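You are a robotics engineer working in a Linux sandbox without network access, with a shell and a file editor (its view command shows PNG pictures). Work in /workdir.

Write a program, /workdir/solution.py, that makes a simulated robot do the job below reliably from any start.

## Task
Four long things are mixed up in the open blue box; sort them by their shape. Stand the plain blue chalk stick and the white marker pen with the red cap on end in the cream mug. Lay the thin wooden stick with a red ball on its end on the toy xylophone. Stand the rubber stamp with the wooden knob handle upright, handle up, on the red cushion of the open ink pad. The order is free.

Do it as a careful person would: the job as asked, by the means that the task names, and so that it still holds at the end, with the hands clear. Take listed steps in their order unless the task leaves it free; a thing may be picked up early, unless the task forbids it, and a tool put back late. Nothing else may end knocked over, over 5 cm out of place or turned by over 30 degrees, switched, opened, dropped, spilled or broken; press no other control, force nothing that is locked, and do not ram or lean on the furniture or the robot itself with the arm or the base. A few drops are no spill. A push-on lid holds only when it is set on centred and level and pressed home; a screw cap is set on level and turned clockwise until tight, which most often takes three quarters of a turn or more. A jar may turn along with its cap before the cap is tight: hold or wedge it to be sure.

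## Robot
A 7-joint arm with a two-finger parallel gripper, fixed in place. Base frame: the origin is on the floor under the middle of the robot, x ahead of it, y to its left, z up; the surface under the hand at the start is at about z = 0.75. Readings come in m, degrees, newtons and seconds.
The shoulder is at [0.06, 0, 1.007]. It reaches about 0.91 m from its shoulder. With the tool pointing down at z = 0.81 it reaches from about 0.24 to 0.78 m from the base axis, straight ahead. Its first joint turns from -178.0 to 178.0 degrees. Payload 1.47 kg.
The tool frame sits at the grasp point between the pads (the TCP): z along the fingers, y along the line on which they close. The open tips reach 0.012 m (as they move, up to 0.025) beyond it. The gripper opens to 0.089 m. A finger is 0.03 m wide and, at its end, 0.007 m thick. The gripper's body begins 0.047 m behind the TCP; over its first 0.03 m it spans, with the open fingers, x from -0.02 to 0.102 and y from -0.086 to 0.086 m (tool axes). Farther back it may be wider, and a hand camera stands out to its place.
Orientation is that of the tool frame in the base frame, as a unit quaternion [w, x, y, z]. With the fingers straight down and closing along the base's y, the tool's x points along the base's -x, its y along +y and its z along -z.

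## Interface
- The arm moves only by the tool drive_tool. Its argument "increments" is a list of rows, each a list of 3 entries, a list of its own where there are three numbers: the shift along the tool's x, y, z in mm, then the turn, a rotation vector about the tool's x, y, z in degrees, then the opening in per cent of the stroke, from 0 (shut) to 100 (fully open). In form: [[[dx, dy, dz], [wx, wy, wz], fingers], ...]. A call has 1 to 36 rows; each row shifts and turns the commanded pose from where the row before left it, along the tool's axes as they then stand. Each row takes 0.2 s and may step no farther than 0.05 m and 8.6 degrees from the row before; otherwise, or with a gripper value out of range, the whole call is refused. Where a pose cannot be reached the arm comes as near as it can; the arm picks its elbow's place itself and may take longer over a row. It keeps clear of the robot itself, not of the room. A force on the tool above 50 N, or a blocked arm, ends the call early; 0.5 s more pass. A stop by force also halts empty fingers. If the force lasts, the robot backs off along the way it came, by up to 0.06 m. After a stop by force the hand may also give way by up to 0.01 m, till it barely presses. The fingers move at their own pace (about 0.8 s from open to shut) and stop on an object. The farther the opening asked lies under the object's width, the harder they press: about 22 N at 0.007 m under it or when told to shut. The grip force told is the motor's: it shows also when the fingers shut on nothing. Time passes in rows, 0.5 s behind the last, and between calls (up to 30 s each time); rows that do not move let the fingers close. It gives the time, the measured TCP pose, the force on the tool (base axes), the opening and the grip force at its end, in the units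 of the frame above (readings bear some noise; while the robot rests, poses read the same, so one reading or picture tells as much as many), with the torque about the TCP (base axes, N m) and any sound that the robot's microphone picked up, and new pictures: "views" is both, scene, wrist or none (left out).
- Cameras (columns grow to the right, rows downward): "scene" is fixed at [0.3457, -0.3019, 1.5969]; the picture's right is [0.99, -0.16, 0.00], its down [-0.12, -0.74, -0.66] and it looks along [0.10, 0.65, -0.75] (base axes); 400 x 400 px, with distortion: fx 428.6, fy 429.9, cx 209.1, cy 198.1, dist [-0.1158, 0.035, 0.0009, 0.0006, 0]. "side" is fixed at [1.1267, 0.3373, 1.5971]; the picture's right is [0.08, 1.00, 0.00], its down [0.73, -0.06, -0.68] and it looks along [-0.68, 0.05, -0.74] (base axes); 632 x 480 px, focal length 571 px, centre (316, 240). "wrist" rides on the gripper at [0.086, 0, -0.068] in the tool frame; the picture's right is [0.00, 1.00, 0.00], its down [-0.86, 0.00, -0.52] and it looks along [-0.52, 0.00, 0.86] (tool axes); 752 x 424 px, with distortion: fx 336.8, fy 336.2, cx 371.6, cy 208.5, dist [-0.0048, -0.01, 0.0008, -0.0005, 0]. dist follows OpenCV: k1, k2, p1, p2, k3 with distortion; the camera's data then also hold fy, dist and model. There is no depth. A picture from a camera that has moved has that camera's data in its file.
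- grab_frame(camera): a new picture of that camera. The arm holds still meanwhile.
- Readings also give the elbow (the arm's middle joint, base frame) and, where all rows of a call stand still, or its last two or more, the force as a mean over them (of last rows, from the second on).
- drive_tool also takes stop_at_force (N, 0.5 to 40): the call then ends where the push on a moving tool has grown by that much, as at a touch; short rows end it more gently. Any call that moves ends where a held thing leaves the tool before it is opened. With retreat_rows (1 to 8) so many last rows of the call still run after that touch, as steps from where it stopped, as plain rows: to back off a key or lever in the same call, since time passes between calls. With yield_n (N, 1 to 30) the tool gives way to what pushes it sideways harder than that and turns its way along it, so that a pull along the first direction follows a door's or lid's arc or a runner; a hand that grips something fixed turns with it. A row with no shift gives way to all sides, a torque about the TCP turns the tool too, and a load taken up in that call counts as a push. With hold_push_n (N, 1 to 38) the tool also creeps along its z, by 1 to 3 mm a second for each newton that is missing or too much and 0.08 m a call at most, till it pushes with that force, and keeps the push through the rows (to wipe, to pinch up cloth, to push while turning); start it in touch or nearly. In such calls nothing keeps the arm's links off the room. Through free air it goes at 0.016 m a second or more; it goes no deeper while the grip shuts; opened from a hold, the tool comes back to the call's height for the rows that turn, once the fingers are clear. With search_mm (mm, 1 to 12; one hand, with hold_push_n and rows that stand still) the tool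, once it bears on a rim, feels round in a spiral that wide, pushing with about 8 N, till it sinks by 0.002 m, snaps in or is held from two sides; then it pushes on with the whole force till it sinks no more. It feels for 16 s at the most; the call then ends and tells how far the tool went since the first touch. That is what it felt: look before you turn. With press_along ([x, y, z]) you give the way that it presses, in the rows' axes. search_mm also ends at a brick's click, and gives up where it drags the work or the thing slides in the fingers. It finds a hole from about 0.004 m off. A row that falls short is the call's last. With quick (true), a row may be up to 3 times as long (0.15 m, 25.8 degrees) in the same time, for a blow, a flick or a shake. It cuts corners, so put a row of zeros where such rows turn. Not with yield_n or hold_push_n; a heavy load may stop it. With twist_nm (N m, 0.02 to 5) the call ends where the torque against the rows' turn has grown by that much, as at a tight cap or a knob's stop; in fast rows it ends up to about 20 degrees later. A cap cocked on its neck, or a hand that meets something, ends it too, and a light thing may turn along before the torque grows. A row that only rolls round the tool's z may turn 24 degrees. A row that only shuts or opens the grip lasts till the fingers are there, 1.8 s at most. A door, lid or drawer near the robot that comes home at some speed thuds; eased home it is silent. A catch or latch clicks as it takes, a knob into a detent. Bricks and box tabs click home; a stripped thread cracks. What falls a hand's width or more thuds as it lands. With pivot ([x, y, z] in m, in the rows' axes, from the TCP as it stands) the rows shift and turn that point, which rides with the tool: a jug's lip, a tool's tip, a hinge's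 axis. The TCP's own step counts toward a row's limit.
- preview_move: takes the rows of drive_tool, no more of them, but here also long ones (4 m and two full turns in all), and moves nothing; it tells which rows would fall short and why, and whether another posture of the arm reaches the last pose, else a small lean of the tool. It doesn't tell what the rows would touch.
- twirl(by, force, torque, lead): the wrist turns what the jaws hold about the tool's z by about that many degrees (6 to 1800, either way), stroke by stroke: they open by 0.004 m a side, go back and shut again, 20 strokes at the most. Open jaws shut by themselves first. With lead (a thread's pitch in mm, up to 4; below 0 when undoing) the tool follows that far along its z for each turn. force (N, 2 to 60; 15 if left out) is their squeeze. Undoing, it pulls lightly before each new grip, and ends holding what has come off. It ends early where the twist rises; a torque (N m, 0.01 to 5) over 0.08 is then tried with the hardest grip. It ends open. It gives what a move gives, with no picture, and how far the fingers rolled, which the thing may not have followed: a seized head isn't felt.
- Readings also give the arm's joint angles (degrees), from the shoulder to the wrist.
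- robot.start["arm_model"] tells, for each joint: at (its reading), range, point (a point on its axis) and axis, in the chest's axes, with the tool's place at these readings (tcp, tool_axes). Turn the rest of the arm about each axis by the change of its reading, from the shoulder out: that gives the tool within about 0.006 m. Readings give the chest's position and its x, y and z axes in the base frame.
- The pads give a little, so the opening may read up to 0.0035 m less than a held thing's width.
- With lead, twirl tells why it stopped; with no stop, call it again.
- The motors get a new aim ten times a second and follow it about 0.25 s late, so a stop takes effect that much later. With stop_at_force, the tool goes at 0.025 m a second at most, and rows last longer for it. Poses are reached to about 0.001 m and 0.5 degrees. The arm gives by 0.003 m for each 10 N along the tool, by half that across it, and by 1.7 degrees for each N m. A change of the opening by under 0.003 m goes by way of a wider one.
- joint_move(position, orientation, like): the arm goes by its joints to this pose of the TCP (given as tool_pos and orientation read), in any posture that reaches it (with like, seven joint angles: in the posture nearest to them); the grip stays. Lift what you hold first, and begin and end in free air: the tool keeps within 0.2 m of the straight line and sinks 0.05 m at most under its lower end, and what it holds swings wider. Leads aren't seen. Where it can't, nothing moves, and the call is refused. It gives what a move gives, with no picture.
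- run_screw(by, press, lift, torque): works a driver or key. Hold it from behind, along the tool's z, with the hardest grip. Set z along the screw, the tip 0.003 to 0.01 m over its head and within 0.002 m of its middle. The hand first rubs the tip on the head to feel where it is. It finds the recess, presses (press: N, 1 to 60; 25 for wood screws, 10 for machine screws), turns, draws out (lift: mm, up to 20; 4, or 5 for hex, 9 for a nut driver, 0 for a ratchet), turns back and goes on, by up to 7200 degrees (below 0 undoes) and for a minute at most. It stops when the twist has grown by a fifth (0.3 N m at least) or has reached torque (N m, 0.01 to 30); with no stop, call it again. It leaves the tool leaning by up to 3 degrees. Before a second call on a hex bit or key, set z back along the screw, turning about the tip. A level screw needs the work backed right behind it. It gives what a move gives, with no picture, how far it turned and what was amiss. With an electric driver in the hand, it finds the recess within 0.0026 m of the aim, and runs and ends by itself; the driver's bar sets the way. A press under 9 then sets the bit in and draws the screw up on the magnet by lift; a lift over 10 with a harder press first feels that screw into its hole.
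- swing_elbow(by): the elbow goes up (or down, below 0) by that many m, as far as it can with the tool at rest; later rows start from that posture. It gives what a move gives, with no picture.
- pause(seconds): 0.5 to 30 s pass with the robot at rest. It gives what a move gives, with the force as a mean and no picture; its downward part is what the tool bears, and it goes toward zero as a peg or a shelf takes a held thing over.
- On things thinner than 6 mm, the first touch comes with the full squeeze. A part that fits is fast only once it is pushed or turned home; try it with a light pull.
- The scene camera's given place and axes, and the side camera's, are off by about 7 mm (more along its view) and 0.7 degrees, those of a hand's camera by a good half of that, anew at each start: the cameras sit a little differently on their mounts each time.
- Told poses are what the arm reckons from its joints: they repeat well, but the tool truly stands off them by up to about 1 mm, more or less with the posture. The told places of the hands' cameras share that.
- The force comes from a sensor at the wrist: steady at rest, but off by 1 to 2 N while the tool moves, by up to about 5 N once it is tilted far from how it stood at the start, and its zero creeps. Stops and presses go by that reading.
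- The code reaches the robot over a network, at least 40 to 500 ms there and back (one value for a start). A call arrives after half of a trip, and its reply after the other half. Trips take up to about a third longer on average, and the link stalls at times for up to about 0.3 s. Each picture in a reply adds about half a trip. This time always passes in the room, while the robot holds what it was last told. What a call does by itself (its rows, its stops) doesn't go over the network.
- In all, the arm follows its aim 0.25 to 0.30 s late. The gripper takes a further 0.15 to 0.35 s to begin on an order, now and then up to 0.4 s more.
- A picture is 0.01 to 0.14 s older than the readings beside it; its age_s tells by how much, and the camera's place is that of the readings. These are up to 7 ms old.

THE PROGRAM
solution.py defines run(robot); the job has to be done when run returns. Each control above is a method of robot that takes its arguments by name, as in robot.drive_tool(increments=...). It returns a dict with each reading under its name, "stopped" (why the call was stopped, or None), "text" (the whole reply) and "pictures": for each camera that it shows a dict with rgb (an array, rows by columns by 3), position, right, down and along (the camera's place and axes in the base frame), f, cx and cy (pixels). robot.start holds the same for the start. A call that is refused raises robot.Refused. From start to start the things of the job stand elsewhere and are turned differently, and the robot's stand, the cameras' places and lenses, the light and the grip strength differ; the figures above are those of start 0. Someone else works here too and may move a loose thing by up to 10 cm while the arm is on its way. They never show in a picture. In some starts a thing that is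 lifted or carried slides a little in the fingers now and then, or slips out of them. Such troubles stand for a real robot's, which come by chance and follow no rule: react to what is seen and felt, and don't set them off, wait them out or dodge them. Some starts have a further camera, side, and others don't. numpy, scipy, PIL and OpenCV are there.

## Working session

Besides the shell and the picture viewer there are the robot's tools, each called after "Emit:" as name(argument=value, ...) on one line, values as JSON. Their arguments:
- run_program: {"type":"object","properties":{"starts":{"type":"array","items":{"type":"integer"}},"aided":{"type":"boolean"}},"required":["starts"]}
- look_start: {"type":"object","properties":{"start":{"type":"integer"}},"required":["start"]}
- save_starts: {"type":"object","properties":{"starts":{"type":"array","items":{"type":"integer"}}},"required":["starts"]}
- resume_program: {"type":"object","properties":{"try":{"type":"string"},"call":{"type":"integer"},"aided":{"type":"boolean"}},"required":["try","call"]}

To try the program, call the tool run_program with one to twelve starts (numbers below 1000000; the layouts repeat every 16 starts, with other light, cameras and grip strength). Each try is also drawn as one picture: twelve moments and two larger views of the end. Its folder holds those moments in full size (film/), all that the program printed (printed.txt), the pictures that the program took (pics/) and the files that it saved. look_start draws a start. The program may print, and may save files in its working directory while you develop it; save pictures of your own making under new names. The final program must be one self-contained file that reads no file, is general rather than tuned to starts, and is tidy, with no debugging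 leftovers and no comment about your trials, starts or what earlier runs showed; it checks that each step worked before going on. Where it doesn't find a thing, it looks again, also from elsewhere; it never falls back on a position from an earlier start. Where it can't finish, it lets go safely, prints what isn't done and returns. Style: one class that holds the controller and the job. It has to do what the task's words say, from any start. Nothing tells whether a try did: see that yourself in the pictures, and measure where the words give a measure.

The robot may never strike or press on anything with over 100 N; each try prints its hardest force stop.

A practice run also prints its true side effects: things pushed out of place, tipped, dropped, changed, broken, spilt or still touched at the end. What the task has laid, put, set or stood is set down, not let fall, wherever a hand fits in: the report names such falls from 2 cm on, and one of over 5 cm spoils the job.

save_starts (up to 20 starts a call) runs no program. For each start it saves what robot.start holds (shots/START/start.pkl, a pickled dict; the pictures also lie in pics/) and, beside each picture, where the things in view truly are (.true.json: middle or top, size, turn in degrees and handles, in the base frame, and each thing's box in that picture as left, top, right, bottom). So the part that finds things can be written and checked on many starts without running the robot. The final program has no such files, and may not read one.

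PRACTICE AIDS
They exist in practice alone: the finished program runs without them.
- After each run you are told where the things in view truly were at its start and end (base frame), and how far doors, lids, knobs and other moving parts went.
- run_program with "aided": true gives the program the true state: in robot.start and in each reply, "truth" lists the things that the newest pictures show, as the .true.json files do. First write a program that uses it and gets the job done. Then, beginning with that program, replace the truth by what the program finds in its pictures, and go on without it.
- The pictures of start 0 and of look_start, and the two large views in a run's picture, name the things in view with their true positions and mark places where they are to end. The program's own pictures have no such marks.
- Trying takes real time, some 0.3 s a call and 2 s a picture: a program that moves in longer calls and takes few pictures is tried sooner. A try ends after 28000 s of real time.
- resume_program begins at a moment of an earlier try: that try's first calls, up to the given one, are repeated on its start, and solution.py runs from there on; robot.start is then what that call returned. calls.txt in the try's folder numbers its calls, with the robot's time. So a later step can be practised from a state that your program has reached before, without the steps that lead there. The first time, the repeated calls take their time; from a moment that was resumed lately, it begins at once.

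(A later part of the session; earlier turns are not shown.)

```bash
cd /workdir && cat src/c_vision.py
```

```text
# ------------------------------------------------------------------ vision

# How freely a fitted pose may shift along x, y, z and turn about them.
ON_A_LEVEL = (0.01, 0.01, 0, 0, 0, 10)
WITHOUT_TURNING = (0.01, 0.01, 0, 0, 0, 0.2)
NOT_AT_ALL = (0, 0, 0, 0, 0, 0)
ANY_WAY = (0.01, 0.01, 0.005, 8, 8, 10)
FAST_IN_THE_FINGERS = (0.0002, 0.001, 0.0002, 0.5, 0.1, 0.5)
LOOSE_IN_THE_FINGERS = (0.001, 0.001, 0.001, 0.5, 2, 0.5)
MAP_CELLS = np.arange(-1.1, 1.1, 0.01)


def table_white(rgb, previous=None):
    """The colour of the bare table in a picture, which stands for white."""
    pixels = rgb[::4, ::4].reshape(-1, 3).astype(np.float32) + 1
    white = np.float32([215, 205, 190]) if previous is None else previous
    for spread in (0.2, 0.08, 0.05) if previous is None else (0.07,):
        level = pixels / white
        plain = (level.min(1) > (1 - spread) * level.max(1)) & (level.max(1) > 0.7)
        sound = plain & (pixels.max(1) < 250)
        if previous is None and sound.mean() > 0.01:
            bright = pixels[sound, 1] >= np.median(pixels[sound, 1])
            white = np.median(pixels[sound][bright], axis=0)
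        if plain.mean() > 0.05:
            white = white * np.percentile(pixels[plain, 1], 60) / white[1]
    return white.astype(np.float32)


def told_pose(picture):
    """The camera's pose as the robot tells it."""
    pose = shift(*picture["position"])
    pose[:3, :3] = Rotation.from_matrix(np.c_[picture["right"], picture["down"], picture["along"]]).as_matrix()
    return pose


def make_view(picture, white, pose):
    """A picture made white-balanced and free of distortion, with its camera."""
    focal = np.array([picture["f"], picture.get("fy", picture["f"])])
    centre = np.array([picture["cx"], picture["cy"]])
    matrix = np.array([[focal[0], 0, centre[0]], [0, focal[1], centre[1]], [0, 0, 1]])
    height, width = picture["rgb"].shape[:2]
    maps = cv2.initUndistortRectifyMap(matrix, np.array(picture.get("dist", np.zeros(5)), float),
                                       None, matrix, (width, height), cv2.CV_32FC1)
    image = np.minimum(picture["rgb"].astype(np.float32) / white, 255 / white.max())
    image = cv2.remap(image, *maps, cv2.INTER_LINEAR, borderMode=cv2.BORDER_REPLICATE)
    image = cv2.GaussianBlur(image, (0, 0), 0.6)
    clear = np.zeros((height, width), np.float32)
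    clear[3:-3, 3:-3] = 1
    return SimpleNamespace(image=image, hsv=cv2.cvtColor(image, cv2.COLOR_RGB2HSV), pose=pose,
                           focal=focal, centre=centre, clear=clear, shade=0.0, colours={}, blobs={})


def colour_map(view, colour):
    """How well each pixel matches a named colour, from 0 to 1."""
    if colour not in view.colours:
        hue, *limits = COLOURS[colour]
        match = np.ones(view.clear.shape, np.float32)
        if hue:
            match *= np.clip((hue[1] - np.abs(wrap(view.hsv[..., 0] - hue[0]))) / 8 + 0.5, 0, 1)
        for channel, (low, high), soft in zip((1, 2), limits, (0.06, 0.1)):
            level = view.hsv[..., channel]
            match *= np.clip(np.minimum(level - low, high - level) / soft + 0.5, 0, 1)
        view.colours[colour] = match
    return view.colours[colour]


def project(view, points):
    local = (points - view.pose[:3, 3]) @ view.pose[:3, :3]
    return local[..., :2] / np.maximum(local[..., 2:], 1e-3) * view.focal + view.centre


def on_level(view, pixels, height):
    """Where the lines of sight through pixels meet a level plane."""
    rays = np.c_[(pixels - view.centre) / view.focal, np.ones(len(pixels))] @ view.pose[:3, :3].T
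    eye = view.pose[:3, 3]
    return eye + rays * ((height - eye[2]) / np.minimum(rays[:, 2:], -1e-3))


def sample(image, pixels):
    """The image between its pixels; zero outside it."""
    flat = np.clip(pixels.reshape(-1, 2), -10, 1e4).astype(np.float32)
    grid = np.resize(flat, (len(flat) // 1024 + 1, 1024, 2))
    values = cv2.remap(image, grid, None, cv2.INTER_LINEAR)
    return values.reshape(-1, *image.shape[2:])[:len(flat)].reshape(pixels.shape[:-1] + image.shape[2:])


def silhouette(view, bodies, margin):
    """The pixels of convex bodies (arrays of points), widened by a margin."""
    mask = np.zeros(view.clear.shape, np.float32)
    for points in bodies:
        depth = (points - view.pose[:3, 3]) @ view.pose[:3, 2] - 0.015
        ahead = depth > 0
        if ahead.any():
            share = depth[ahead, None] / (depth[ahead, None] - depth[~ahead])
            cuts = points[ahead, None] + share[..., None] * (points[~ahead] - points[ahead, None])
            hull = cv2.convexHull(project(view, np.r_[points[ahead], cuts.reshape(-1, 3)]).astype(np.int32))
            cv2.fillConvexPoly(mask, hull, 1)
            cv2.polylines(mask, [hull], True, 1, 2 * margin + 1)
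    return mask


def masked(view, hidden=(), within=None, shade=0.0):
    """The same view without what some bodies hide, only within others if given, and dark below a level."""
    clear = view.clear * (1 - silhouette(view, hidden, 2))
    if within is not None:
        clear *= silhouette(view, within, 2)
    return SimpleNamespace(**{**vars(view), "clear": clear, "shade": shade, "blobs": {}})


def outline(view, parts, pose):
    """For each part the visible points of its outline, with their outward normals."""
    parts = [piece for piece in lit(parts, pose, view.shade) if piece.normal is None or
             (carry(invert(pose), view.pose[None, :3, 3])[0] - piece.points[0]) @ piece.normal > 0.01]
    rings = []
    for piece in parts:
        points = carry(pose, piece.points)
        pixels = np.clip(project(view, points), -4000, 4000)
        order = cv2.convexHull(pixels.astype(np.float32), returnPoints=False)[:, 0]
        sides = np.roll(pixels[order], -1, 0) - pixels[order]
        lengths = np.linalg.norm(sides, axis=1) + 1e-9
        normals = np.c_[sides[:, 1], -sides[:, 0]] / lengths[:, None]
        rings.append((points[order], pixels[order], lengths, normals,
                      np.linalg.norm(points.mean(0) - view.pose[:3, 3])))
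    for piece, (corners, _, lengths, normals, depth) in zip(parts, rings):
        ends = np.cumsum(lengths)
        along = np.arange(1, ends[-1], max(2.0, ends[-1] / 240))
        side = np.searchsorted(ends, along)
        left = ((ends[side] - along) / lengths[side])[:, None]
        points = corners[side] * left + np.roll(corners, -1, 0)[side] * (1 - left)
        pixels = project(view, points)
        shown = sample(view.clear, pixels) > 0.99
        for other, (_, ring, _, outward, other_depth) in zip(parts, rings):
            if other is not piece and other.solid and piece.solid and (
                    other.colour == piece.colour or other_depth < depth):
                outside = (pixels @ outward.T - (ring * outward).sum(1)).max(1)
                shown &= outside > (1.5 if other.colour == piece.colour else -1.0)
        yield piece, points[shown], normals[side][shown]


def find_edges(view, parts, pose, reach):
    """Looks across the outline, reach pixels either way, for the true edges.

    Gives the outline's points, each one's distance to its edge in pixels, how that
    shrinks as the point moves in space, and how clear the edge is."""
    offsets = np.arange(-reach - 2, reach + 2.1, 0.5)
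    found = [(np.zeros((0, 3)), np.zeros(0), np.zeros((0, 3)), np.zeros(0))]
    for piece, points, normals in outline(view, parts, pose):
        if not len(points):
            continue
        pixels = project(view, points)
        lines = pixels[:, None] + offsets[:, None] * normals[:, None]
        colours, match = sample(view.image, lines), sample(colour_map(view, piece.colour), lines)
        contrast = np.linalg.norm(colours[:, 6:-2] - colours[:, 2:-6], axis=2)
        plain = np.clip(contrast / (np.linalg.norm(colours[:, 4:-4], axis=2) + 0.1) / 0.06, 0, 1)
        clarity = plain * match[:, :-8] * (1 - 0.7 * match[:, 8:]) * sample(view.clear, lines[:, 4:-4])
        near = offsets[4:-4]
        best = np.argmax(contrast * clarity * (1 - 0.5 * (near / reach) ** 2), axis=1)
        peak = contrast * (np.abs(near - near[best, None]) <= 1.5)
        peak = np.clip(peak - 0.7 * peak.max(1, keepdims=True), 0, None) + 1e-9
        depth = (points - view.pose[:3, 3]) @ view.pose[:3, 2]
        slope = np.c_[normals * view.focal, -(normals * (pixels - view.centre)).sum(1)]
        found.append((points, (peak * near).sum(1) / peak.sum(1),
                      slope / depth[:, None] @ view.pose[:3, :3].T,
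                      clarity[np.arange(len(best)), best]))
    return [np.concatenate(column) for column in zip(*found)]


def solve_robustly(slopes, gaps, weights, spread, moved, scale):
    """One least-squares step that ignores stray edges and heeds the expected spread."""
    step = np.zeros(len(spread))
    for _ in range(4):
        trust = weights / (1 + ((gaps - slopes @ step) / scale) ** 2) ** 2 * 0.1
        step = np.linalg.solve((slopes.T * trust) @ slopes + np.diag(spread ** -2.0),
                               (slopes.T * trust) @ gaps - moved * spread ** -2.0)
    return step


def fit(views, parts, pose, spread, frame=None):
    """Moves a pose till the parts' outlines lie on the edges in all views.

    spread tells how freely it may shift along and turn about the axes of frame."""
    if frame is None:
        frame = shift(*carry(pose, np.concatenate([p.points.mean(0)[None] for p in parts])).mean(0))
    spread = np.r_[spread[:3], np.radians(spread[3:])] + 1e-7
    moved = np.zeros(6)
    size = parts[0].width * views[0].focal[0] / apart(views[0].pose, frame)[0]   # in pixels
    for reach in np.geomspace(np.clip(0.35 * size, 10, 28), 2, 6).round():
        edges = [find_edges(view, parts, pose, reach) for view in views]
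        points, gaps, slopes, weights = (np.concatenate(column) for column in zip(*edges))
        points, slopes = carry(invert(frame), points), slopes @ frame[:3, :3]
        step = solve_robustly(np.c_[slopes, np.cross(points, slopes)], gaps, weights, spread,
                              moved, 0.6 * reach)
        pose = frame @ twist(step) @ invert(frame) @ pose
        moved += step
    return pose


def fit_camera(views, parts, pose):
    """Finds how the camera truly sits on its mount from views of a known body.

    Corrects the views; gives that correction and the body's pose."""
    spread = np.r_[0.05, 0.05, 0.3, [0.004] * 3, [np.radians(0.4)] * 3, 0.5]
    moved, correction = np.zeros(10), np.eye(4)  # the last unknown: how far blur shifts an edge
    for reach in (14, 10, 7, 5, 3, 3):
        rows = []
        for view in views:
            points, gaps, slopes, weights = find_edges(view, parts, pose, reach)
            local, local_slopes = carry(invert(view.pose), points), slopes @ view.pose[:3, :3]
            rows.append((np.c_[slopes[:, :2], np.cross(points - pose[:3, 3], slopes)[:, 2],
                               -local_slopes, -np.cross(local, local_slopes), np.ones(len(gaps))],
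                         gaps - moved[9], weights))
        step = solve_robustly(*(np.concatenate(column) for column in zip(*rows)), spread, moved,
                              0.6 * reach)
        place = shift(*pose[:3, 3])
        pose = place @ twist([*step[:2], 0, 0, 0, step[2]]) @ invert(place) @ pose
        correction = correction @ twist(step[3:9])
        for view in views:
            view.pose = view.pose @ twist(step[3:9])
        moved += step
    return correction, pose


def sharpness(view, pixels, normals):
    """How plainly an edge runs through each pixel, square to its normal (0 to 1)."""
    steps = 1.5 * np.stack([normals, normals[:, ::-1] * [1, -1]])
    one, other = sample(view.image, pixels + steps), sample(view.image, pixels - steps)
    across, along = np.linalg.norm(one - other, axis=2) / (np.linalg.norm(one + other, axis=2) + 0.2)
    return np.clip((across - along - 0.005) / 0.035, 0, 1)


def likeness(views, parts, pose):
    """How well the views bear out parts at a pose (0 to 1), and how much of them they show."""
    tally = {id(piece): np.zeros(4) for piece in parts}
    shown = []
    for view in views:
        counts = np.zeros(2)
        for piece, points, normals in outline(view, parts, pose):
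            match, pixels = colour_map(view, piece.colour), project(view, points)
            probes = project(view, carry(pose, piece.probes))
            clear = sample(view.clear, probes)
            inside = np.maximum(sample(match, pixels - 2 * normals), sample(match, pixels - 4 * normals))
            edge = sharpness(view, pixels, normals) * inside * (1 - 0.5 * sample(match, pixels + 3 * normals))
            tally[id(piece)] += edge.sum(), len(edge), sample(match, probes) @ clear, clear.sum()
            counts += clear.sum(), len(clear)
        shown.append(counts[0] / max(counts[1], 1))
    edge, edges, fill, fills = np.transpose(list(tally.values()))
    scores = np.sqrt(fill / (fills + 1e-9)) * (0.1 + 0.9 * (edge + 2) / (edges + 4)) + 0.01
    weights = (fills >= 2) * np.minimum(1, 0.15 + edges / 8)   # a part behind the others tells little
    score = np.exp(np.average(np.log(scores), weights=weights)) if weights.any() else 0.0
    return score, (max(shown) + np.mean(shown)) / 2


def rough_likeness(views, parts, poses):
    """A quick rating of many poses: the parts' colours are there, and not all around too."""
    total, count = np.zeros((2, len(parts), len(poses)))
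    for view in views:
        distance = np.median(np.linalg.norm(carry(poses, parts[0].probes[:1])[:, 0] - view.pose[:3, 3], axis=1))
        for i, piece in enumerate(parts):
            size = round(1.25 ** round(np.log(piece.width * view.focal[0] / distance) / np.log(1.25)))
            key = piece.colour, size
            if key not in view.blobs:
                match = colour_map(view, piece.colour)
                near, far = (cv2.blur(match, (2 * int(k * size) + 1,) * 2) for k in (0.2, 1.3))
                view.blobs[key] = np.dstack([(near - 0.8 * far) * view.clear, view.clear])
            values = sample(view.blobs[key], project(view, carry(poses, piece.probes))).sum(1)
            total[i] += values[:, 0]
            count[i] += values[:, 1]
    return np.sqrt(np.clip(total / (count + 4), 0, None)).mean(0)


def candidates(views, item, rest, level, allowed, keep):
    """The most promising poses of a thing that rests in one way on one level."""
    parts = lit(item.parts, shift(z=level) @ rest, views[0].shade)
    if not parts:
        return []
    key = parts[0]
    key_point = carry(rest, key.points).mean(0)
    step = key.width / 3
    spots = []
    for view in views:
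        rows, columns = np.nonzero((colour_map(view, key.colour) * view.clear)[::2, ::2] > 0.5)
        spots.append(on_level(view, 2.0 * np.c_[columns, rows], level + key_point[2])[:, :2])
    spots = np.concatenate(spots)
    spots = np.unique(np.round(spots[allowed(spots)] / step), axis=0) * step
    if not len(spots):
        return []

    def place(guess):
        return (shift(guess[:, 0], guess[:, 1], level) @ turn("z", guess[:, 2])
                @ shift(*-key_point[:2]) @ rest)

    if len(spots) > 300:
        spots = spots[np.argsort(-rough_likeness(views, [key], place(np.c_[spots, 0 * spots[:, 0]])))[:300]]
    yaw_step = min(15.0, np.degrees(min(p.width for p in parts) / np.ptp(item.points, axis=0).max()) * 2)
    guess = np.array([[*spot, yaw] for spot in spots for yaw in np.arange(0, item.turns, yaw_step)])
    rating = rough_likeness(views, parts, place(guess))
    best = []
    while len(best) < 2 * keep and rating.max() > 0.1:
        best.append(guess[rating.argmax()])
        off = guess - best[-1]
        turned = np.abs(wrap(off[:, 2] * 360 / item.turns)) * item.turns / 360
        rating[(np.hypot(off[:, 0], off[:, 1]) < 0.8 * key.width) & (turned < 35)] = 0
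    if not best:
        return []
    best, random = np.array(best), np.random.default_rng(0)
    for scale in (0.7, 0.4, 0.2):
        jitter = np.r_[np.zeros((1, 3)), random.normal(size=(50, 3))] * [step, step, yaw_step] * scale
        trials = best[:, None] + jitter
        rating = rough_likeness(views, parts, place(trials.reshape(-1, 3))).reshape(len(best), -1)
        best = trials[np.arange(len(best)), rating.argmax(1)]
    return list(place(best[np.argsort(-rating.max(1))[:keep]]))


def sighting(views, item, pose, spread=ON_A_LEVEL):
    """A pose fitted to the views, with its score: its likeness, less when little of the thing is shown."""
    pose = fit(views, item.parts, pose, spread)
    score, shown = likeness(views, item.parts, pose)
    return pose, score * min(1.0, 0.2 + shown)


def search(views, item, allowed, level, rests, spread=ON_A_LEVEL, keep=3):
    """Sightings of a thing on a level. allowed tells for places (n x 2) whether it may be there."""
    return [sighting(views, item, pose, spread)
            for rest in rests for pose in candidates(views, item, rest, level, allowed, keep)]


def best_of(sightings):
    return max(sightings, key=lambda entry: entry[1], default=(None, 0.0))


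def around(point, radius):
    return lambda spots: np.linalg.norm(spots - point[:2], axis=1) < radius


def fit_in_hand(view, item, held):
    """How a thing sits in the tool frame: as before, unless the view plainly shows that it has slid or swung."""
    parts = [piece for piece in item.parts if piece.normal is None]
    pads = view.tool @ shift(z=0.012)

    def attempt(spread, swing=0, slide=0):
        """A fitted pose, and how much more of its outline lies on edges than not, less for a wide swing."""
        start = pads @ turn("y", swing) @ invert(pads) @ view.tool @ held @ shift(z=slide)
        pose = fit([view], parts, start, spread, pads)
        _, gaps, _, clarity = find_edges(view, parts, pose, 5)
        return pose, (np.minimum(2.5 * clarity, 1) * np.exp(-gaps ** 2 / 2) - 0.3).sum() - 0.4 * abs(swing)

    score = attempt(FAST_IN_THE_FINGERS)[1]
    moved = [attempt(LOOSE_IN_THE_FINGERS, swing, slide)
             for swing in range(-60, 61, 10) for slide in (-0.02, -0.01, 0, 0.01, 0.02)]
    other, other_score = best_of(moved)
    return invert(view.tool) @ other if other_score > max(score, 0) + 20 else held


def clutter_heights(views):
    """A map of how high unknown things may stand: space before bare table is free."""
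    x, y = np.meshgrid(MAP_CELLS, MAP_CELLS, indexing="ij")
    heights = np.full(x.shape, TABLE)
    bare = [cv2.blur(colour_map(view, "bare") * view.clear, (5, 5)) for view in views]
    for z in TABLE + np.arange(0.005, 0.1, 0.01):
        points = np.dstack([x, y, np.full(x.shape, z)])
        free = np.any([sample(mask, project(view, points)) > 0.7 for view, mask in zip(views, bare)], axis=0)
        heights[~free] = z + 0.005
    return heights
```

```bash
cd /workdir && cat src/d_arm.py src/e_plan.py
```

```text
# ------------------------------------------------------------ arm and hand

STROKE = 0.0889
FINGER_HALF = 0.015
MAST = (-0.107, 0.16)   # the upright pole on the robot's stand


def fingertip(opening):
    """How far the fingertips reach beyond the TCP; they swing on parallel links."""
    return np.sqrt(0.055 ** 2 - (0.0355 - (STROKE - opening) / 2) ** 2) - 0.0299


def taper(near, far):
    """The corners of a body between two rectangles, each given as (z, x range, y range)."""
    return np.concatenate([cuboid(x, y, (z,)) for z, x, y in (near, far)])


def finger_bodies(opening):
    tip, inner, across = fingertip(opening), opening / 2, (-FINGER_HALF, FINGER_HALF)
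    blade = taper((tip, across, (inner, inner + 0.007)), (tip - 0.036, across, (inner, inner + 0.010)))
    root = taper((tip - 0.036, across, (inner, inner + 0.014)),
                 (tip - 0.066, across, (inner + 0.004, inner + 0.036)))
    return [body * [1, side, 1] for body in (blade, root) for side in (1, -1)]


def hand_bodies(opening):
    """The gripper without its fingers: knuckles, body, side block, camera, bracket and wrist."""
    wide = 0.058 + 0.028 * opening / STROKE
    return [taper((fingertip(opening) - 0.06, (-0.01, 0.01), (-wide, wide)), (-0.085, (-0.01, 0.01), (-wide, wide))),
            taper((-0.047, (-0.02, 0.02), (-0.053, 0.053)), (-0.077, (-0.023, 0.023), (-0.053, 0.053))),
            taper((-0.077, (-0.023, 0.023), (-0.053, 0.053)), (-0.15, (-0.04, 0.04), (-0.05, 0.05))),
            taper((-0.085, (-0.05, -0.02), (-0.02, 0.02)), (-0.135, (-0.052, -0.02), (-0.02, 0.02))),
            taper((-0.052, (0.07, 0.104), (-0.023, 0.023)), (-0.092, (0.07, 0.112), (-0.023, 0.023))),
            taper((-0.075, (0.07, 0.1), (-0.012, 0.012)), (-0.145, (0.02, 0.05), (-0.012, 0.012))),
            taper((-0.15, (-0.042, 0.042), (-0.042, 0.042)), (-0.27, (-0.048, 0.048), (-0.048, 0.048)))]


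@lru_cache
def hand_skin(opening):
    """Points on the fingers, in the gap between them and, with some room to spare, on the rest of the hand.

    Along the edges they lie so close that no thin wall passes between them."""
    gap = cuboid((-FINGER_HALF, FINGER_HALF), (-opening / 2, opening / 2), (fingertip(opening),) * 2)
    roomy = [body + 0.003 * np.sign(body - body.mean(0)) for body in hand_bodies(opening)]
    edges = [np.linspace(body[i], body[i | bit], int(np.linalg.norm(body[i] - body[i | bit]) / 0.005) + 2)
             for body in [gap] + finger_bodies(opening) + roomy for i in range(8) for bit in (1, 2, 4) if not i & bit]
    return np.concatenate(edges + [skin(roomy, 0.014)])


def make_arm(model, chest):
    """The arm's joints in the base frame, from the robot's own model of them."""
    tool = shift(*(chest + model["tcp"]))
    tool[:3, :3] = Rotation.from_matrix(np.transpose(model["tool_axes"])).as_matrix()
    axes = np.array(model["axis"])
    axes /= np.linalg.norm(axes, axis=1, keepdims=True)
    points = chest + model["point"]
    spins = np.zeros((7, 4, 4))   # how space moves as each joint turns
    spins[:, :3, :3], spins[:, :3, 3] = np.cross(np.eye(3), axes[:, None]), np.cross(points, axes)
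    limits = np.array(model["range"], float)
    limits[1, 0] = -46.0          # the elbow is kept from leaning far back
    return SimpleNamespace(at=np.array(model["at"]), limits=limits, axes=axes,
                           points=points, spins=spins, tool=tool, shoulder=points[1])


def forward(arm, joints):
    """For postures (n x 7): the tool poses, and each joint's axis and a point on it."""
    pose = np.tile(np.eye(4), (len(joints), 1, 1))
    axes, points = np.zeros((2, len(joints), 7, 3))
    for i, (axis, point, spin) in enumerate(zip(arm.axes, arm.points, arm.spins)):
        axes[:, i], points[:, i] = pose[:, :3, :3] @ axis, pose[:, :3, :3] @ point + pose[:, :3, 3]
        angle = np.radians(joints[:, i] - arm.at[i])[:, None, None]
        pose = pose @ (np.eye(4) + np.sin(angle) * spin + (1 - np.cos(angle)) * (spin @ spin))
    return pose @ arm.tool, axes, points


def from_column(arm, tools):
    """How near the hand comes to the axis of the robot's column."""
    hand = carry(tools, np.array([[0, 0.04, -0.03], [0, -0.04, -0.03], [0.08, 0, -0.07], [0, 0, -0.25]]))
    return np.linalg.norm((hand - arm.shoulder)[..., :2], axis=-1).min(-1)


def postures(arm, tools):
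    """Elbow-up joint angles for tool poses, and how awkward each is (inf: out of reach)."""
    wrist = tools[:, :3, 3] - 0.25 * tools[:, :3, 2] - arm.shoulder
    bearing = heading(wrist)
    joints = np.tile([0.0, 0, 0, 105, 0, 70, 0], (len(tools), 1))
    joints[:, 0] = bearing
    joints[:, 1] = np.interp(np.hypot(wrist[:, 0], wrist[:, 1]), (0.2, 0.75), (-30, 50))
    joints[:, 6] = wrap(bearing - heading(tools[:, :3, 1]) - 90)
    ease = np.array([1, 1, 0.15, 1, 0.6, 1, 1])
    for _ in range(25):
        poses, axes, points = forward(arm, joints)
        error = np.c_[tools[:, :3, 3] - poses[:, :3, 3],
                      0.15 * np.cross(poses[:, :3, :3], tools[:, :3, :3], axis=1).sum(2)]
        slopes = np.concatenate([np.cross(axes, poses[:, None, :3, 3] - points), 0.3 * axes], axis=2)
        weighted = slopes * ease[:, None]
        step = (weighted @ np.linalg.solve(np.swapaxes(slopes, 1, 2) @ weighted + 5e-4 * np.eye(6),
                                           error[..., None]))[..., 0]
        joints += np.degrees(step / np.maximum(1, np.abs(step).max(1, keepdims=True) / 0.4))
    joints = wrap(joints)
    room = np.minimum(joints - arm.limits[:, 0], arm.limits[:, 1] - joints).min(1)
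    near = from_column(arm, tools)
    stretch = np.linalg.norm(points[:, 4] - arm.shoulder, axis=1)
    cost = (np.exp((12 - room) / 8) + np.exp((0.18 - near) / 0.025) + np.exp((stretch - 0.635) / 0.01)
            + (joints[:, 2] / 60) ** 2 + (joints[:, 4] / 110) ** 2 + (joints[:, 6] / 250) ** 2
            + np.exp(-(joints[:, 5] / 15) ** 2) * (joints[:, 4] / 30) ** 2)
    flipped = np.einsum("nij,nij->n", poses[:, :3, :3], tools[:, :3, :3]) < 2.9
    cramped = (room < 6) | (near < 0.14) | (np.linalg.norm(points[:, 2, :2] - MAST, axis=1) < 0.1)
    cost[(np.linalg.norm(error, axis=1) > 0.001) | flipped | cramped] = np.inf
    return joints, cost


def between(start, end, stride):
    """Poses along the straight way from one pose to another, without the first."""
    distance, angle = apart(start, end)
    count = int(max(distance / stride, angle / 4)) + 1
    shares = np.arange(1, count + 1)[:, None] / count
    poses = shift(*(start[:3, 3] + shares * (end[:3, 3] - start[:3, 3])).T)
    poses[:, :3, :3] = start[:3, :3] @ Rotation.from_rotvec(shares * turning(start, end)).as_matrix()
    return poses


# ---------------------------------------------------------------- planning
# The hand comes to everything straight from above, so a height map tells what is in its way.

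CELL = 0.001
MARGINS = (2, 3, 5, 8, 12)                 # in cells
PENALTIES = (np.inf, 1.0, 0.6, 0.3, 0.1)   # for coming within each margin
FINGER_GAP = 0.0018                        # between the fingertips and what a thing lies on
LINE_OF_SIGHT = np.linspace((0.075, 0, -0.05), (0.04, 0, -0.02), 20)   # from the camera toward the fingers
COST_LIMITS = (7, 12, 16, 22, 30)          # what a plan may cost before the next set of stages is tried
BOX_LEEWAY = 0.045                         # how far the box may be moved
RELEASE_GAP = 0.007                        # how much wider than a thing the fingers open to let go


def make_world(arm, poses, bodies, clutter):
    """What the planner knows: height maps of the known bodies, one for each margin, and of all else."""
    points = np.concatenate(bodies)[:, :2]
    corner = points.min(0) - 0.3
    heights = np.full(((points.max(0) + 0.3 - corner) / CELL).astype(int), TABLE, np.float32)
    grid = np.dstack(np.meshgrid(MAP_CELLS, MAP_CELLS, indexing="ij"))
    clutter, bare = clutter.copy(), clutter <= TABLE
    for body in bodies:
        cells = np.round((body[:, :2] - corner) / CELL).astype(np.int32)
        cv2.fillConvexPoly(heights, cv2.convexHull(cells[:, ::-1].copy()), float(body[:, 2].max()))
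        near = over(body, grid, 0.015)
        clutter[near], bare[near] = TABLE, False
    layers = []
    for margin, step in zip(MARGINS, np.diff(MARGINS, prepend=0)):
        disc = np.hypot(*np.mgrid[-step:step + 1, -step:step + 1]) < step + 0.3
        heights = cv2.dilate(heights, disc.astype(np.uint8))
        # Tall things are also kept away from upward; low surfaces are there to be touched.
        layers.append(np.where(heights > TABLE + 0.06, heights + margin * CELL, heights - 0.003))
    return SimpleNamespace(arm=arm, poses=poses, corner=corner, layers=layers, clutter=clutter - 0.003,
                           bare=bare)


def look_up(heights, corner, cell, places):
    rows, columns = (np.clip(((places[:, i] - corner[i]) / cell + 0.5).astype(int), 0, heights.shape[i] - 1)
                     for i in (0, 1))
    return heights[rows, columns]


def crowding(world, poses, points):
    """For each pose, the cost of the points it carries coming near to anything."""
    places = carry(poses, points)
    low = places[..., 2] < TABLE + 0.15
    rows, places = np.nonzero(low)[0], places[low]
    sunk = look_up(world.clutter, (MAP_CELLS[0],) * 2, 0.01, places) - places[:, 2]
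    cost = 4 * np.sqrt(np.bincount(rows, np.maximum(sunk, 0), len(poses)))   # unknown things may be lower
    for penalty, layer in zip(PENALTIES[::-1], world.layers[::-1]):
        near = look_up(layer, world.corner, CELL, places) > places[:, 2]
        rows, places = rows[near], places[near]
        cost[np.unique(rows)] += penalty
    return cost


def leaning(world, tools):
    """The cost of the tool's lean alone; inf where the arm is plainly too short."""
    lean = np.degrees(np.arccos(np.clip(-tools[..., 2, 2], -1, 1)))
    reach = np.linalg.norm(tools[..., :3, 3] - 0.25 * tools[..., :3, 2] - world.arm.shoulder, axis=-1)
    cost = (lean / 70) ** 2 + (lean / 58) ** 6 + (3 * tools[..., 2, 1]) ** 4
    return np.where((lean < 68) & (reach < 0.73), cost, np.inf)


def tool_cost(world, tools, openings):
    """The cost of the hand's nearness to things and of the arm's posture, at and above these poses."""
    cost = np.zeros(len(tools))
    for opening in np.unique(openings):
        for stride in (15, 1):   # a few of the hand's points already rule out most poses
            some = (openings == opening) & np.isfinite(cost)
            cost[some] = crowding(world, tools[some], hand_skin(round(opening, 3))[::stride])
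    for rise in (0.0, 0.11):
        some = np.isfinite(cost)
        if some.any():
            cost[some] += postures(world.arm, shift(z=rise) @ tools[some])[1] / 2
    return cost


def grips(item, upright):
    """Where a thing may be pinched: place along it, depth behind the fingertips, direction about it, width, cost."""
    if item is CHALK:
        # Lying, it is too heavy to be held level by its end.
        places = (0.011, 0.02, 0.027, 0.048, 0.069, 0.076, 0.085) if upright else (0.028, 0.038, 0.048, 0.058, 0.068)
        return [(place, 0.013, angle, width, extra + ((place - 0.048) / (0.026 if upright else 0.012)) ** 2)
                for place in places for angle, width, extra in ((0, 0.02, 0.0), (90, 0.031, 0.3))]
    if item is STAMP:
        by_knob = [(0.062, depth, angle, 0.032, cost) for angle in range(0, 180, 15)
                   for depth, cost in ((0.026, 0.0), (0.019, 0.3), (0.013, 0.8))]
        return by_knob if upright else by_knob + [(0.013, 0.015, 0, 0.062, 1.0), (0.013, 0.015, 90, 0.032, 1.0)]
    if item is MARKER:
        return [(place, 0.013, 90, 0.018, 20 * abs(place - 0.07))
                for place in (0.017, 0.027, 0.045, 0.07, 0.095, 0.108, 0.118)]
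    return [(place, 0.013, 90, 0.008, 30 * abs(place - 0.108)) for place in (0.03, 0.06, 0.085, 0.108, 0.13)]


def pinches(point, closing, depth, width, floor):
    """Tool poses that pinch at a point with the fingertips above a floor, with their openings and costs."""
    z = (closing[2] * closing - UP) / np.sqrt(1 - closing[2] ** 2)
    grip = shift(*point)
    grip[:3, :3] = np.c_[np.cross(closing, z), closing, z]
    tools = grip @ turn("y", np.arange(-56, 57, 8.0)) @ shift(z=depth - fingertip(width))
    pads = carry(tools, cuboid((-FINGER_HALF, FINGER_HALF), (0,), (fingertip(width),)))
    for spare, cost in ((0.024, 0.0), (0.012, 0.8)):
        tips = carry(tools, np.concatenate(finger_bodies(width + spare) + finger_bodies(width)))
        rise = np.maximum(0, floor - tips[..., 2].min(1))
        for tool, bite in zip(shift(z=rise) @ tools, point[2] - rise - pads[..., 2].min(1)):
            if bite > 0.002:
                yield tool, width + spare, cost + np.exp(1 - bite / 0.002)


def grasps(world, item, pose):
    """Ways to take a thing: tool poses, the thing's poses in the tool frame, widths, openings and costs."""
    floor = carry(pose, item.points)[:, 2].min() + FINGER_GAP
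    upright = abs(pose[2, 2]) > 0.8
    choices = grips(item, upright)
    if not upright and abs(pose[2, 2]) > 0.1 and item is not STAMP:   # held shallowly, it can be laid flat again
        choices += [(place, 0.005, angle, width, cost + 1) for place, _, angle, width, cost in choices]
    entries = []
    for roll in (0,) if upright or item is STAMP else (0, 12, -12):   # it rolls flush with slanted fingers
        rolled = pose @ turn("z", roll)
        for place, depth, angle, width, cost in choices:
            closing = (rolled @ turn("z", angle))[:3, 0]
            entries += [(tool, invert(tool) @ rolled, width, opening, cost + extra + abs(closing[2]) / 0.2)
                        for side in (1, -1) if abs(closing[2]) < 0.6 for tool, opening, extra
                        in pinches(pose[:3, 3] + place * pose[:3, 2], side * closing, depth, width, floor)]
    tools, held, widths, openings, costs = (np.array(column) for column in zip(*entries))
    costs += np.where(carry(held, item.points)[..., 2].min(1) > -0.04, leaning(world, tools), np.inf)
    some = np.isfinite(costs)
    costs[some] += (tool_cost(world, tools[some], openings[some])
                    + np.minimum(0.7, crowding(world, tools[some], LINE_OF_SIGHT)))
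    some = np.isfinite(costs)
    return SimpleNamespace(tools=tools[some], held=held[some], widths=widths[some], openings=openings[some],
                           costs=costs[some])


def end_over_end(item):
    return shift(z=item.length) @ turn("x", 180)


def with_crowding(world, item, entries):
    """The poses and costs of (pose, cost) entries, with the cost of the thing coming near to others."""
    poses, costs = (np.array(column) for column in zip(*entries))
    return poses, costs + crowding(world, poses, skin(item.bodies, 0.005))


def goals(world, item):
    """The poses in which a thing is where it belongs, with a cost for each."""
    home = HOMES[item.name]
    surface = world.poses[home.name] @ shift(z=surface_height(home))
    if item is STAMP:
        entries = [(surface @ turn("z", half + off), (off / 18) ** 2)
                   for half in (0, 180) for off in (0, 8, -8, 16, -16)]
    elif item is MALLET:
        along = [(off, item.length / 2, (off / 10) ** 2) for off in (0, 8, -8, 16, -16)]
        across = [(off, 0.105, 4.0) for off in (70, 90, 110)]
        entries = [(surface @ shift(-0.006) @ turn("z", half + off) @ shift(-middle) @ item.rests[0] @ turn("z", roll),
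                    cost + (roll / 20) ** 2)
                   for half in (0, 180) for off, middle, cost in along + across for roll in (0, 12, -12, 24, -24)]
    elif item is CHALK:   # off the middle, to leave room for the marker
        entries = [(surface @ turn("z", angle) @ shift(side) @ end, 0.0) for angle in range(0, 360, 20)
                   for side in (0.006, -0.006) for end in (np.eye(4), end_over_end(item))]
    else:
        x, y = (grid.ravel() for grid in np.meshgrid(*[np.arange(-0.026, 0.027, 0.002)] * 2))
        spots = surface @ shift(x, y)
        blocked = look_up(world.layers[0], world.corner, CELL, spots[:, :3, 3]) > surface[2, 3] + 0.003
        room = np.hypot(x[:, None] - x[blocked], y[:, None] - y[blocked]).min(1)
        spot = spots[np.minimum(room, 0.034 - np.hypot(x, y)).argmax()]
        entries = [(spot @ turn("z", angle) @ end, extra) for angle in range(0, 360, 15)
                   for end, extra in ((np.eye(4), 0.0), (end_over_end(item), 1.0 * (item is MARKER)))]
    return with_crowding(world, item, entries)


def stages(world, item):
    """Sets of poses in which a thing could be set down to be taken anew, with their costs.

    The first are in the box, the others on the roomiest patches of bare table within easy reach."""
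    rests = [shift(*-carry(rest, item.middle[None])[0, :2]) @ rest
             for rest in (item.rests[:1] if item is MARKER else item.rests)]
    floor = world.poses[BOX.name] @ shift(z=surface_height(BOX))
    yield with_crowding(world, item, [(floor @ shift(x) @ turn("z", angle) @ rest, 1.0)
                                      for x in (0.05, -0.05) for angle in (0, 180) for rest in rests])
    grid = np.dstack(np.meshgrid(MAP_CELLS, MAP_CELLS, indexing="ij"))
    room = 0.01 * cv2.distanceTransform(world.bare.astype(np.uint8), cv2.DIST_L2, 5)
    ease = np.minimum(room, 0.14) - 0.2 * np.abs(np.linalg.norm(grid - world.arm.shoulder[:2], axis=2) - 0.45)
    for first in (0, 22, 11):
        spot = grid[np.unravel_index(ease.argmax(), ease.shape)]
        ease[np.linalg.norm(grid - spot, axis=2) < 0.1] -= 0.05
        yield with_crowding(world, item, [(shift(*spot, TABLE) @ turn("z", angle) @ rest, 1.0)
                                          for angle in range(first, 360, 45) for rest in rests])


def best_move(world, holds, poses, costs):
    """The cheapest way to bring a thing to one of some poses: (cost, which hold, which pose)."""
    tools = poses @ invert(holds.held)[:, None]
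    bounds = holds.costs[:, None] + costs + leaning(world, tools)
    order = np.argsort(bounds, axis=None)[:min(np.isfinite(bounds).sum(), 6000)]
    best = np.inf, None, None
    for first in range(0, len(order), 300):
        rows, columns = np.unravel_index(order[first:first + 300], bounds.shape)
        if bounds[rows[0], columns[0]] > best[0] - 0.3:
            break
        total = bounds[rows, columns] + tool_cost(world, tools[rows, columns], holds.widths[rows] + RELEASE_GAP)
        if total.min() < best[0]:
            best = total.min(), rows[total.argmin()], columns[total.argmin()]
    return best


def plan(world, item, holds):
    """The best of some holds, the pose to bring the thing to with it, and whether that is its goal; or None.

    Where no hold will do for the goal, the thing goes to a stage on the way there."""
    poses, costs = goals(world, item)
    count, detours = len(poses), stages(world, item)
    for limit in COST_LIMITS if len(holds.costs) else ():
        if limit > COST_LIMITS[0]:
            stops, stop_costs = next(detours)
            onward = [cost + best_move(world, grasps(world, item, stop), poses, costs)[0]
                      if np.isfinite(cost) else np.inf for stop, cost in zip(stops, stop_costs)]
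            poses, costs = np.r_[poses, stops], np.r_[costs, onward]
        cost, row, column = best_move(world, holds, poses, costs)
        if cost < limit:
            return row, poses[column], column < count
    return None


def touches(world, item, pose, course):
    """Tool poses with the tips of the shut fingers on a thing, how far each is off it across its course, and costs."""
    points = carry(pose, skin(item.bodies, 0.004))
    yaws = (75, 90, 105) if item.rolls else (0, 45, 75, 90, 105, 135)
    tilts = np.array([turn("z", half + yaw) @ turn("y", pitch) @ turn("x", 180 + roll) @ shift(z=-fingertip(0.0))
                      for half in (0, 180) for yaw in yaws for pitch in (0, 8, -8) for roll in (0, 20, -20)])
    entries = []
    for place in np.linspace(0.011, item.length - 0.011, 7):
        spot = pose[:3, 3] + place * pose[:3, 2]
        spot[2] = points[around(spot, 0.018)(points[:, :2]), 2].max()
        entries += [(tool, off, (off / 0.015) ** 2 + 10 * abs(place - item.middle[2]))
                    for off in np.linspace(-0.012, 0.012, 13 if item.rolls else 5)
                    for tool in shift(*spot) @ course @ shift(y=off) @ tilts]
    tools, offs, costs = (np.array(column) for column in zip(*entries))
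    costs += 4 * leaning(world, tools) + tool_cost(world, tools, np.zeros(len(tools)))
    some = np.isfinite(costs)
    return tools[some], offs[some], costs[some]


def drag_stroke(world, item, pose, box_shift, random):
    """The tool poses between which the tips of the shut fingers draw a thing out into the open, or None.

    A round thing is rolled, and follows the fingers only half of their way. Where an end runs into
    something, the thing is touched far from there, so that it turns. Unless it rolls freely it may
    take the box along, which has already moved by box_shift."""
    course = turn("z", heading(pose[:3, 2 if abs(pose[2, 2]) < 0.8 else 1]))
    tools, offs, costs = touches(world, item, pose, course)
    room = CELL * cv2.distanceTransform((world.layers[0] < TABLE + 0.06).astype(np.uint8), cv2.DIST_L2, 5)
    core = carry(pose, skin(item.bodies, 0.005) * (0.7, 0.7, 1))
    in_box = over(carry(world.poses[BOX.name], BOX.bodies[0]), pose[:3, 3])
    overlooked = 0.025 * in_box   # what else lies in the box may be nudged aside
    slides = (0, 0.015, -0.015, 0.03, -0.03)
    best = np.inf, None
    for along, across in product((0,) if item.rolls and in_box else slides,
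                                 np.arange(-20, 21, 4) / 1000 if item.rolls else slides):
        way, rolled = course[:3, :2] @ (along, across), across * item.rolls
        stroke = way + rolled * course[:3, 1]
        passed = np.r_[core + way / 2, core + way]
        stuck = passed[look_up(world.layers[0], world.corner, CELL, passed) > passed[:, 2] + overlooked]
        lever = np.linalg.norm((tools[:, None, :3, 3] + way - stuck[::5])[..., :2], axis=2).min(1, initial=1.0)
        some = np.nonzero((np.abs(offs + 1.2 * rolled) < 0.013) & (lever > 0.08))[0]
        shoves = in_box and (len(stuck) or not item.rolls) and np.linalg.norm(box_shift + stroke) > BOX_LEEWAY
        if shoves or not way.any() or not len(some):
            continue
        some = some[np.argsort(costs[some])[:200]]
        openness = np.minimum(look_up(room, world.corner, CELL, core + way), 0.08).mean()
        prospect = grasps(world, item, shift(*way) @ pose).costs.min(initial=5.0) - 150 * openness
        total = prospect + random.uniform(0, 1) + costs[some] + sum(
            tool_cost(world, shift(*share * stroke) @ tools[some], 0.0 * some) / 2 for share in (0.5, 1))
        if total.min() < best[0]:
            start = tools[some[total.argmin()]]
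            best = total.min(), (start, shift(*stroke) @ start)
    return best[1]
```

```bash
cd /workdir && sed -n 1,270p src/f_job.py
```

```text
# ----------------------------------------------------------------- the job

SURE = {"blue box": 0.5, "mug": 0.36, "ink pad": 0.42, "xylophone": 0.55,
        "chalk": 0.52, "stamp": 0.55, "mallet": 0.55, "marker": 0.45}   # the least score of a true sighting
PLAIN = 0.72        # a score that leaves no doubt
ROUNDS, ATTEMPTS = 5, 7   # how often the things are gone through, and each is tried in a round
SIDES = ((-0.02, 0.07), (-0.02, -0.07))   # where the camera stands off a thing for a pair of views


class Sorter:
    """Sorts the four long things out of the blue box. A step that fails raises RuntimeError."""

    def __init__(self, robot):
        self.robot, self.reading = robot, robot.start
        self.arm = make_arm(robot.start["arm_model"], np.array(robot.start["chest position"]))
        picture = robot.start["pictures"]["wrist"]
        self.white = table_white(picture["rgb"])
        self.mount = invert(self.tool) @ told_pose(picture)
        self.opening = STROKE
        self.poses = {}      # by name, where each thing was last seen
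        self.traces = {}     # by name, where to begin looking for a thing that is lost
        self.clutter = None
        self.box_at_first = None
        self.load = None     # the thing in the fingers
        self.held = None     # its pose in the tool frame
        self.width = None    # its width between the fingers
        self.origin = None   # the tool's pose where it was taken
        self.setbacks = {item.name: 0 for item in LONG_THINGS}
        self.random = np.random.default_rng(0)   # so that a step that has failed is tried a little differently

    # ---- moving

    @property
    def tool(self):
        pose = shift(*self.reading["tool_pos"])
        pose[:3, :3] = Rotation.from_quat(np.roll(self.reading["orientation"], -1)).as_matrix()
        return pose

    def still_row(self):
        return [[0, 0, 0], [0, 0, 0], 100 * self.opening / STROKE]

    def drive(self, poses, **options):
        """Moves the tool through poses, or till it is stopped."""
        before = np.r_[self.tool[None], poses[:-1]]
        rows = [[(1000 * step[:3, 3]).tolist(), np.degrees(turning(np.eye(4), step)).tolist(), self.still_row()[2]]
                for step in invert(before) @ poses] + [self.still_row()]
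        for first in range(0, len(rows), 36):
            self.reading = self.robot.drive_tool(increments=rows[first:first + 36], **options)
            if self.reading["stopped"]:
                break
        self.check_grip()

    def check_arrival(self):
        if self.reading["stopped"]:
            raise RuntimeError(f"a move has ended early: {self.reading['stopped']}")

    def move(self, poses, **options):
        """Moves the tool through poses, all the way."""
        self.drive(poses, **options)
        self.check_arrival()

    def set_fingers(self, opening):
        self.opening = min(opening, STROKE)
        self.reading = self.robot.drive_tool(increments=[self.still_row()] * 3)

    def check_grip(self):
        if self.load and self.reading["gripper_width"] < 0.5 * self.width:
            item, self.load = self.load, None
            self.lose(item, np.r_[self.tool[:2, 3], TABLE])
            raise RuntimeError(f"the {item.name} has slipped out")

    def extent(self):
        """The corners of the hand and its load, in the tool frame."""
        bodies = finger_bodies(0.0) + finger_bodies(STROKE) + hand_bodies(STROKE)
        return np.concatenate(bodies + ([carry(self.held, self.load.points)] if self.load else []))

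    def above(self, tool):
        """The tool pose raised till the hand and its load pass over everything."""
        clear = max([self.top(item) for item in self.standing()] + [TABLE + 0.1]) + (0.03 if self.load else 0.02)
        return shift(z=max(0.0, clear - carry(tool, self.extent())[:, 2].min())) @ tool

    def rise(self):
        goal = self.above(self.tool)
        if apart(self.tool, goal)[0] > 0.005:
            self.move(between(self.tool, goal, 0.012))

    def travel(self, tool):
        """Goes over everything to a tool pose, or to the free air straight above it."""
        self.rise()
        try:
            self.swing(self.above(tool))
        except self.robot.Refused:   # the way may be open to the unfolded arm
            self.swing(self.above(turn("z", heading(tool[:3, 3])) @ shift(0.48, 0, TABLE + 0.3) @ turn("x", 180)))
            self.swing(self.above(tool))

    def swing(self, goal, splits=3):
        """Goes by the joints, elbow up; by way of a roomier pose where the hand would dip, stray or come too near."""
        joints, cost = postures(self.arm, goal[None])
        if not np.isfinite(cost[0]):
            raise self.robot.Refused("a place is out of reach")
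        way = forward(self.arm, np.linspace(self.reading["joint angles"], joints[0], 11))[0]
        dip = max(self.above(pose)[2, 3] - pose[2, 3] for pose in way)
        stray = np.linalg.norm(way[5, :3, 3] - (way[0] + way[-1])[:3, 3] / 2)
        near = from_column(self.arm, way)
        if splits and (dip > 0.008 or stray > 0.12 or near.min() < min(near[0], near[-1], 0.17) - 0.01):
            outward = turn("z", heading(way[5, :3, 3] - self.arm.shoulder))[:3, 0]
            vias = np.array([shift(*((max(0, 0.2 - near[i]) + extra) * outward + dip / 2 * UP)) @ self.above(way[i])
                             for extra in (0, 0.05, 0.1) for i in (5, 4, 6)])
            self.swing(vias[np.isfinite(postures(self.arm, vias)[1]).argmax()], splits - 1)
            self.swing(goal, splits - 1)
            return
        orientation = np.roll(Rotation.from_matrix(goal[:3, :3]).as_quat(), 1)
        self.reading = self.robot.joint_move(position=goal[:3, 3].tolist(), orientation=orientation.tolist(),
                                             like=joints[0].tolist())
        self.check_grip()
        self.check_arrival()

    # ---- looking

    def look(self):
        """A picture from the hand's camera, without the fingers."""
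        self.reading = self.robot.drive_tool(increments=[self.still_row()], views="wrist")
        self.check_grip()
        picture = self.reading["pictures"]["wrist"]
        self.white = table_white(picture["rgb"], self.white)
        view = make_view(picture, self.white, self.tool @ self.mount)
        view.tool = self.tool
        return masked(view, [carry(self.tool, body) for body in finger_bodies(self.reading["gripper_width"])])

    def viewpoint(self, target, distance, offset=(0, 0), yaw=0):
        """A tool pose from which the camera faces a target from above, as nearly as the arm allows, or None.

        offset shifts the camera outward and to the left; yaw turns the picture."""
        bearing = heading(target - self.arm.shoulder)
        frame = shift(*target) @ turn("z", bearing)
        roll, pitch, spin = (grid.ravel() for grid in np.meshgrid(
            np.arange(-30, 31, 7.5), np.arange(-60, 31, 7.5), np.arange(-90, 91, 30.0)))
        cameras = (frame @ turn("x", roll) @ turn("y", pitch) @ turn("z", spin - 90) @ turn("x", 180)
                   @ shift(z=-distance))
        aside = np.copysign(22, -offset[1]) if self.load else 0   # past the load, which fills the middle
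        tools = cameras @ turn("y", aside) @ invert(self.mount)
        miss = np.linalg.norm((invert(frame) @ cameras)[:, :2, 3] - offset, axis=1)
        cost = (miss / 0.06) ** 2 + ((spin - yaw) / 60) ** 2
        some = np.argsort(cost)[:500]
        joints, awkward = postures(self.arm, tools[some])
        cost = cost[some] + awkward + np.abs(joints - self.reading["joint angles"]).max(1) / 300
        return tools[some[cost.argmin()]] if np.isfinite(cost.min()) and abs(bearing) < 120 else None

    def look_at(self, target, distance, offsets=SIDES, yaws=(0, 0, 0)):
        """Views of a target from those of some viewpoints that the arm can reach."""
        views = []
        for offset, yaw in zip(offsets, yaws):
            for other_way in (0, 60, -60):
                tool = self.viewpoint(target, distance, offset, yaw + other_way)
                with suppress(self.robot.Refused):
                    if tool is not None:
                        self.travel(tool)
                        views.append(self.look())
                    break
        return views

    # ---- knowing where things are

    def standing(self):
        """The things whose places are known."""
        return [item for item in HOLDERS + LONG_THINGS if item.name in self.poses]

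    def bodies(self, item):
        return [carry(self.poses[item.name], body) for body in item.bodies]

    def middle(self, item):
        return carry(self.poses[item.name], item.middle[None])[0]

    def top(self, item):
        return carry(self.poses[item.name], item.points)[:, 2].max()

    def mouth(self, holder, height):
        """The space above the opening of the box or the mug; what is inside is seen through it."""
        opening = self.bodies(holder)[1] * [1, 1, 0] + (TABLE + holder.length) * UP
        return np.r_[opening, opening + height * UP]

    def holder_of(self, item):
        """The holder that a thing is in or on, if any."""
        return next((holder for holder in self.standing() if holder.name not in HOMES and item.name in HOMES
                     and over(self.bodies(holder)[0], self.middle(item))), None)

    def by_holders(self, spots):
        """Whether places are in or next to a holder."""
        return np.any([over(self.bodies(holder)[0], spots, 0.12)
                       for holder in self.standing() if holder.name not in HOMES], axis=0)

    def contents(self, holder):
        return [item for item in self.standing() if self.holder_of(item) is holder]

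    def lose(self, item, trace):
        self.poses.pop(item.name, None)
        self.traces[item.name] = trace

    def note(self, item, pose):
        """Notes where a thing is. What is in a holder has gone along if that was moved."""
        if item.name in self.poses:
            old, alike = self.poses[item.name], pose @ turn("z", np.arange(0, 360, item.turns))
            pose = alike[apart(old, alike)[1].argmin()]
            for content in self.contents(item) if apart(old, pose)[0] > 0.008 else ():
                self.poses[content.name] = pose @ invert(old) @ self.poses[content.name]
        self.poses[item.name] = pose

    def unhidden(self, view, item, holder, place=None):
        """What is left of a view for seeing a thing in or on a holder (None: on the table), at a place if known."""
        def off(point):
            return np.linalg.norm((point - view.pose[:3, 3])[:2])

        others = [other for other in self.standing() if other is not item and other is not holder
                  and (other.name in HOMES or (holder is None and item.name in HOMES))
                  and (holder is not MUG or other.length > item.length)
                  and (place is None or off(self.middle(other)) < off(place) + 0.03)]
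        hidden = [body for other in others for body in self.bodies(other)]
        if self.load:
            hidden += [carry(view.tool @ self.held, body) for body in self.load.bodies]
        if holder is not BOX and holder is not MUG:
            return masked(view, hidden)
        rim = TABLE + holder.length
        above_rim = 0.06 if place is None else max(0.0, self.top(item) - rim)
        return masked(view, hidden, [self.mouth(holder, above_rim)], rim if holder is MUG else 0.0)

    def views_of(self, views, item):
        """What is left of views for seeing a thing where it is thought to be."""
        return [self.unhidden(view, item, self.holder_of(item), self.middle(item)) for view in views]

    def in_sight(self, views, item):
        return likeness(self.views_of(views, item), item.parts, self.poses[item.name])[1] > 0.45

    def grounds(self, views, item, allowed):
        """What a thing may rest on: the holder (None: the table), the views of it, the places and the level."""
        for holder in self.standing() if item.name in HOMES else ():
            if holder.name not in HOMES and (holder is not MUG or HOMES[item.name] is MUG):
                yield (holder, [self.unhidden(view, item, holder) for view in views],
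                       lambda spots, body=self.bodies(holder)[0]: allowed(spots) & over(body, spots, 0.02),
                       TABLE + surface_height(holder))
        yield None, [self.unhidden(view, item, None) for view in views], allowed, TABLE

    def best_sighting(self, views, item, allowed):
        """Searches views for a thing: at rest, else leaning on a holder or on top of something there."""
        found = [entry for _, shown, places, level in self.grounds(views, item, allowed)
                 for entry in search(shown, item, places, level, item.rests)]
        if item.name in self.poses:
            found.append(sighting(self.views_of(views, item), item, self.poses[item.name]))
        if item.name in HOMES and best_of(found)[1] < PLAIN and len(views) > 1:
            for holder, shown, places, level in self.grounds(views, item, lambda at: allowed(at) & self.by_holders(at)):
                odd = search(shown, item, places, level, item.leans, ANY_WAY, keep=1)
                for rise in (0.012, 0.025, 0.045, 0.09) if holder is None else (0.012,):
                    odd += search(shown, item, places, level + rise, item.rests, ANY_WAY, keep=1)
                found += [(pose, score - 0.08) for pose, score in odd]
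        return best_of(found)

    def find(self, views, item, allowed):
        """Notes where views show a thing; tells whether they do."""
        pose, score = self.best_sighting(views, item, allowed)
        if score > SURE[item.name]:
            self.note(item, pose)
        return score > SURE[item.name]

    def confirm(self, view, item, patience):
        """Refines a thing's place from close by. False if it isn't there or seems more likely to be elsewhere."""
        if not self.in_sight([view], item):
            return True
        pose, score = best_of([sighting(self.views_of([view], item), item, self.poses[item.name], spread)
                               for spread in (WITHOUT_TURNING, NOT_AT_ALL)])
```

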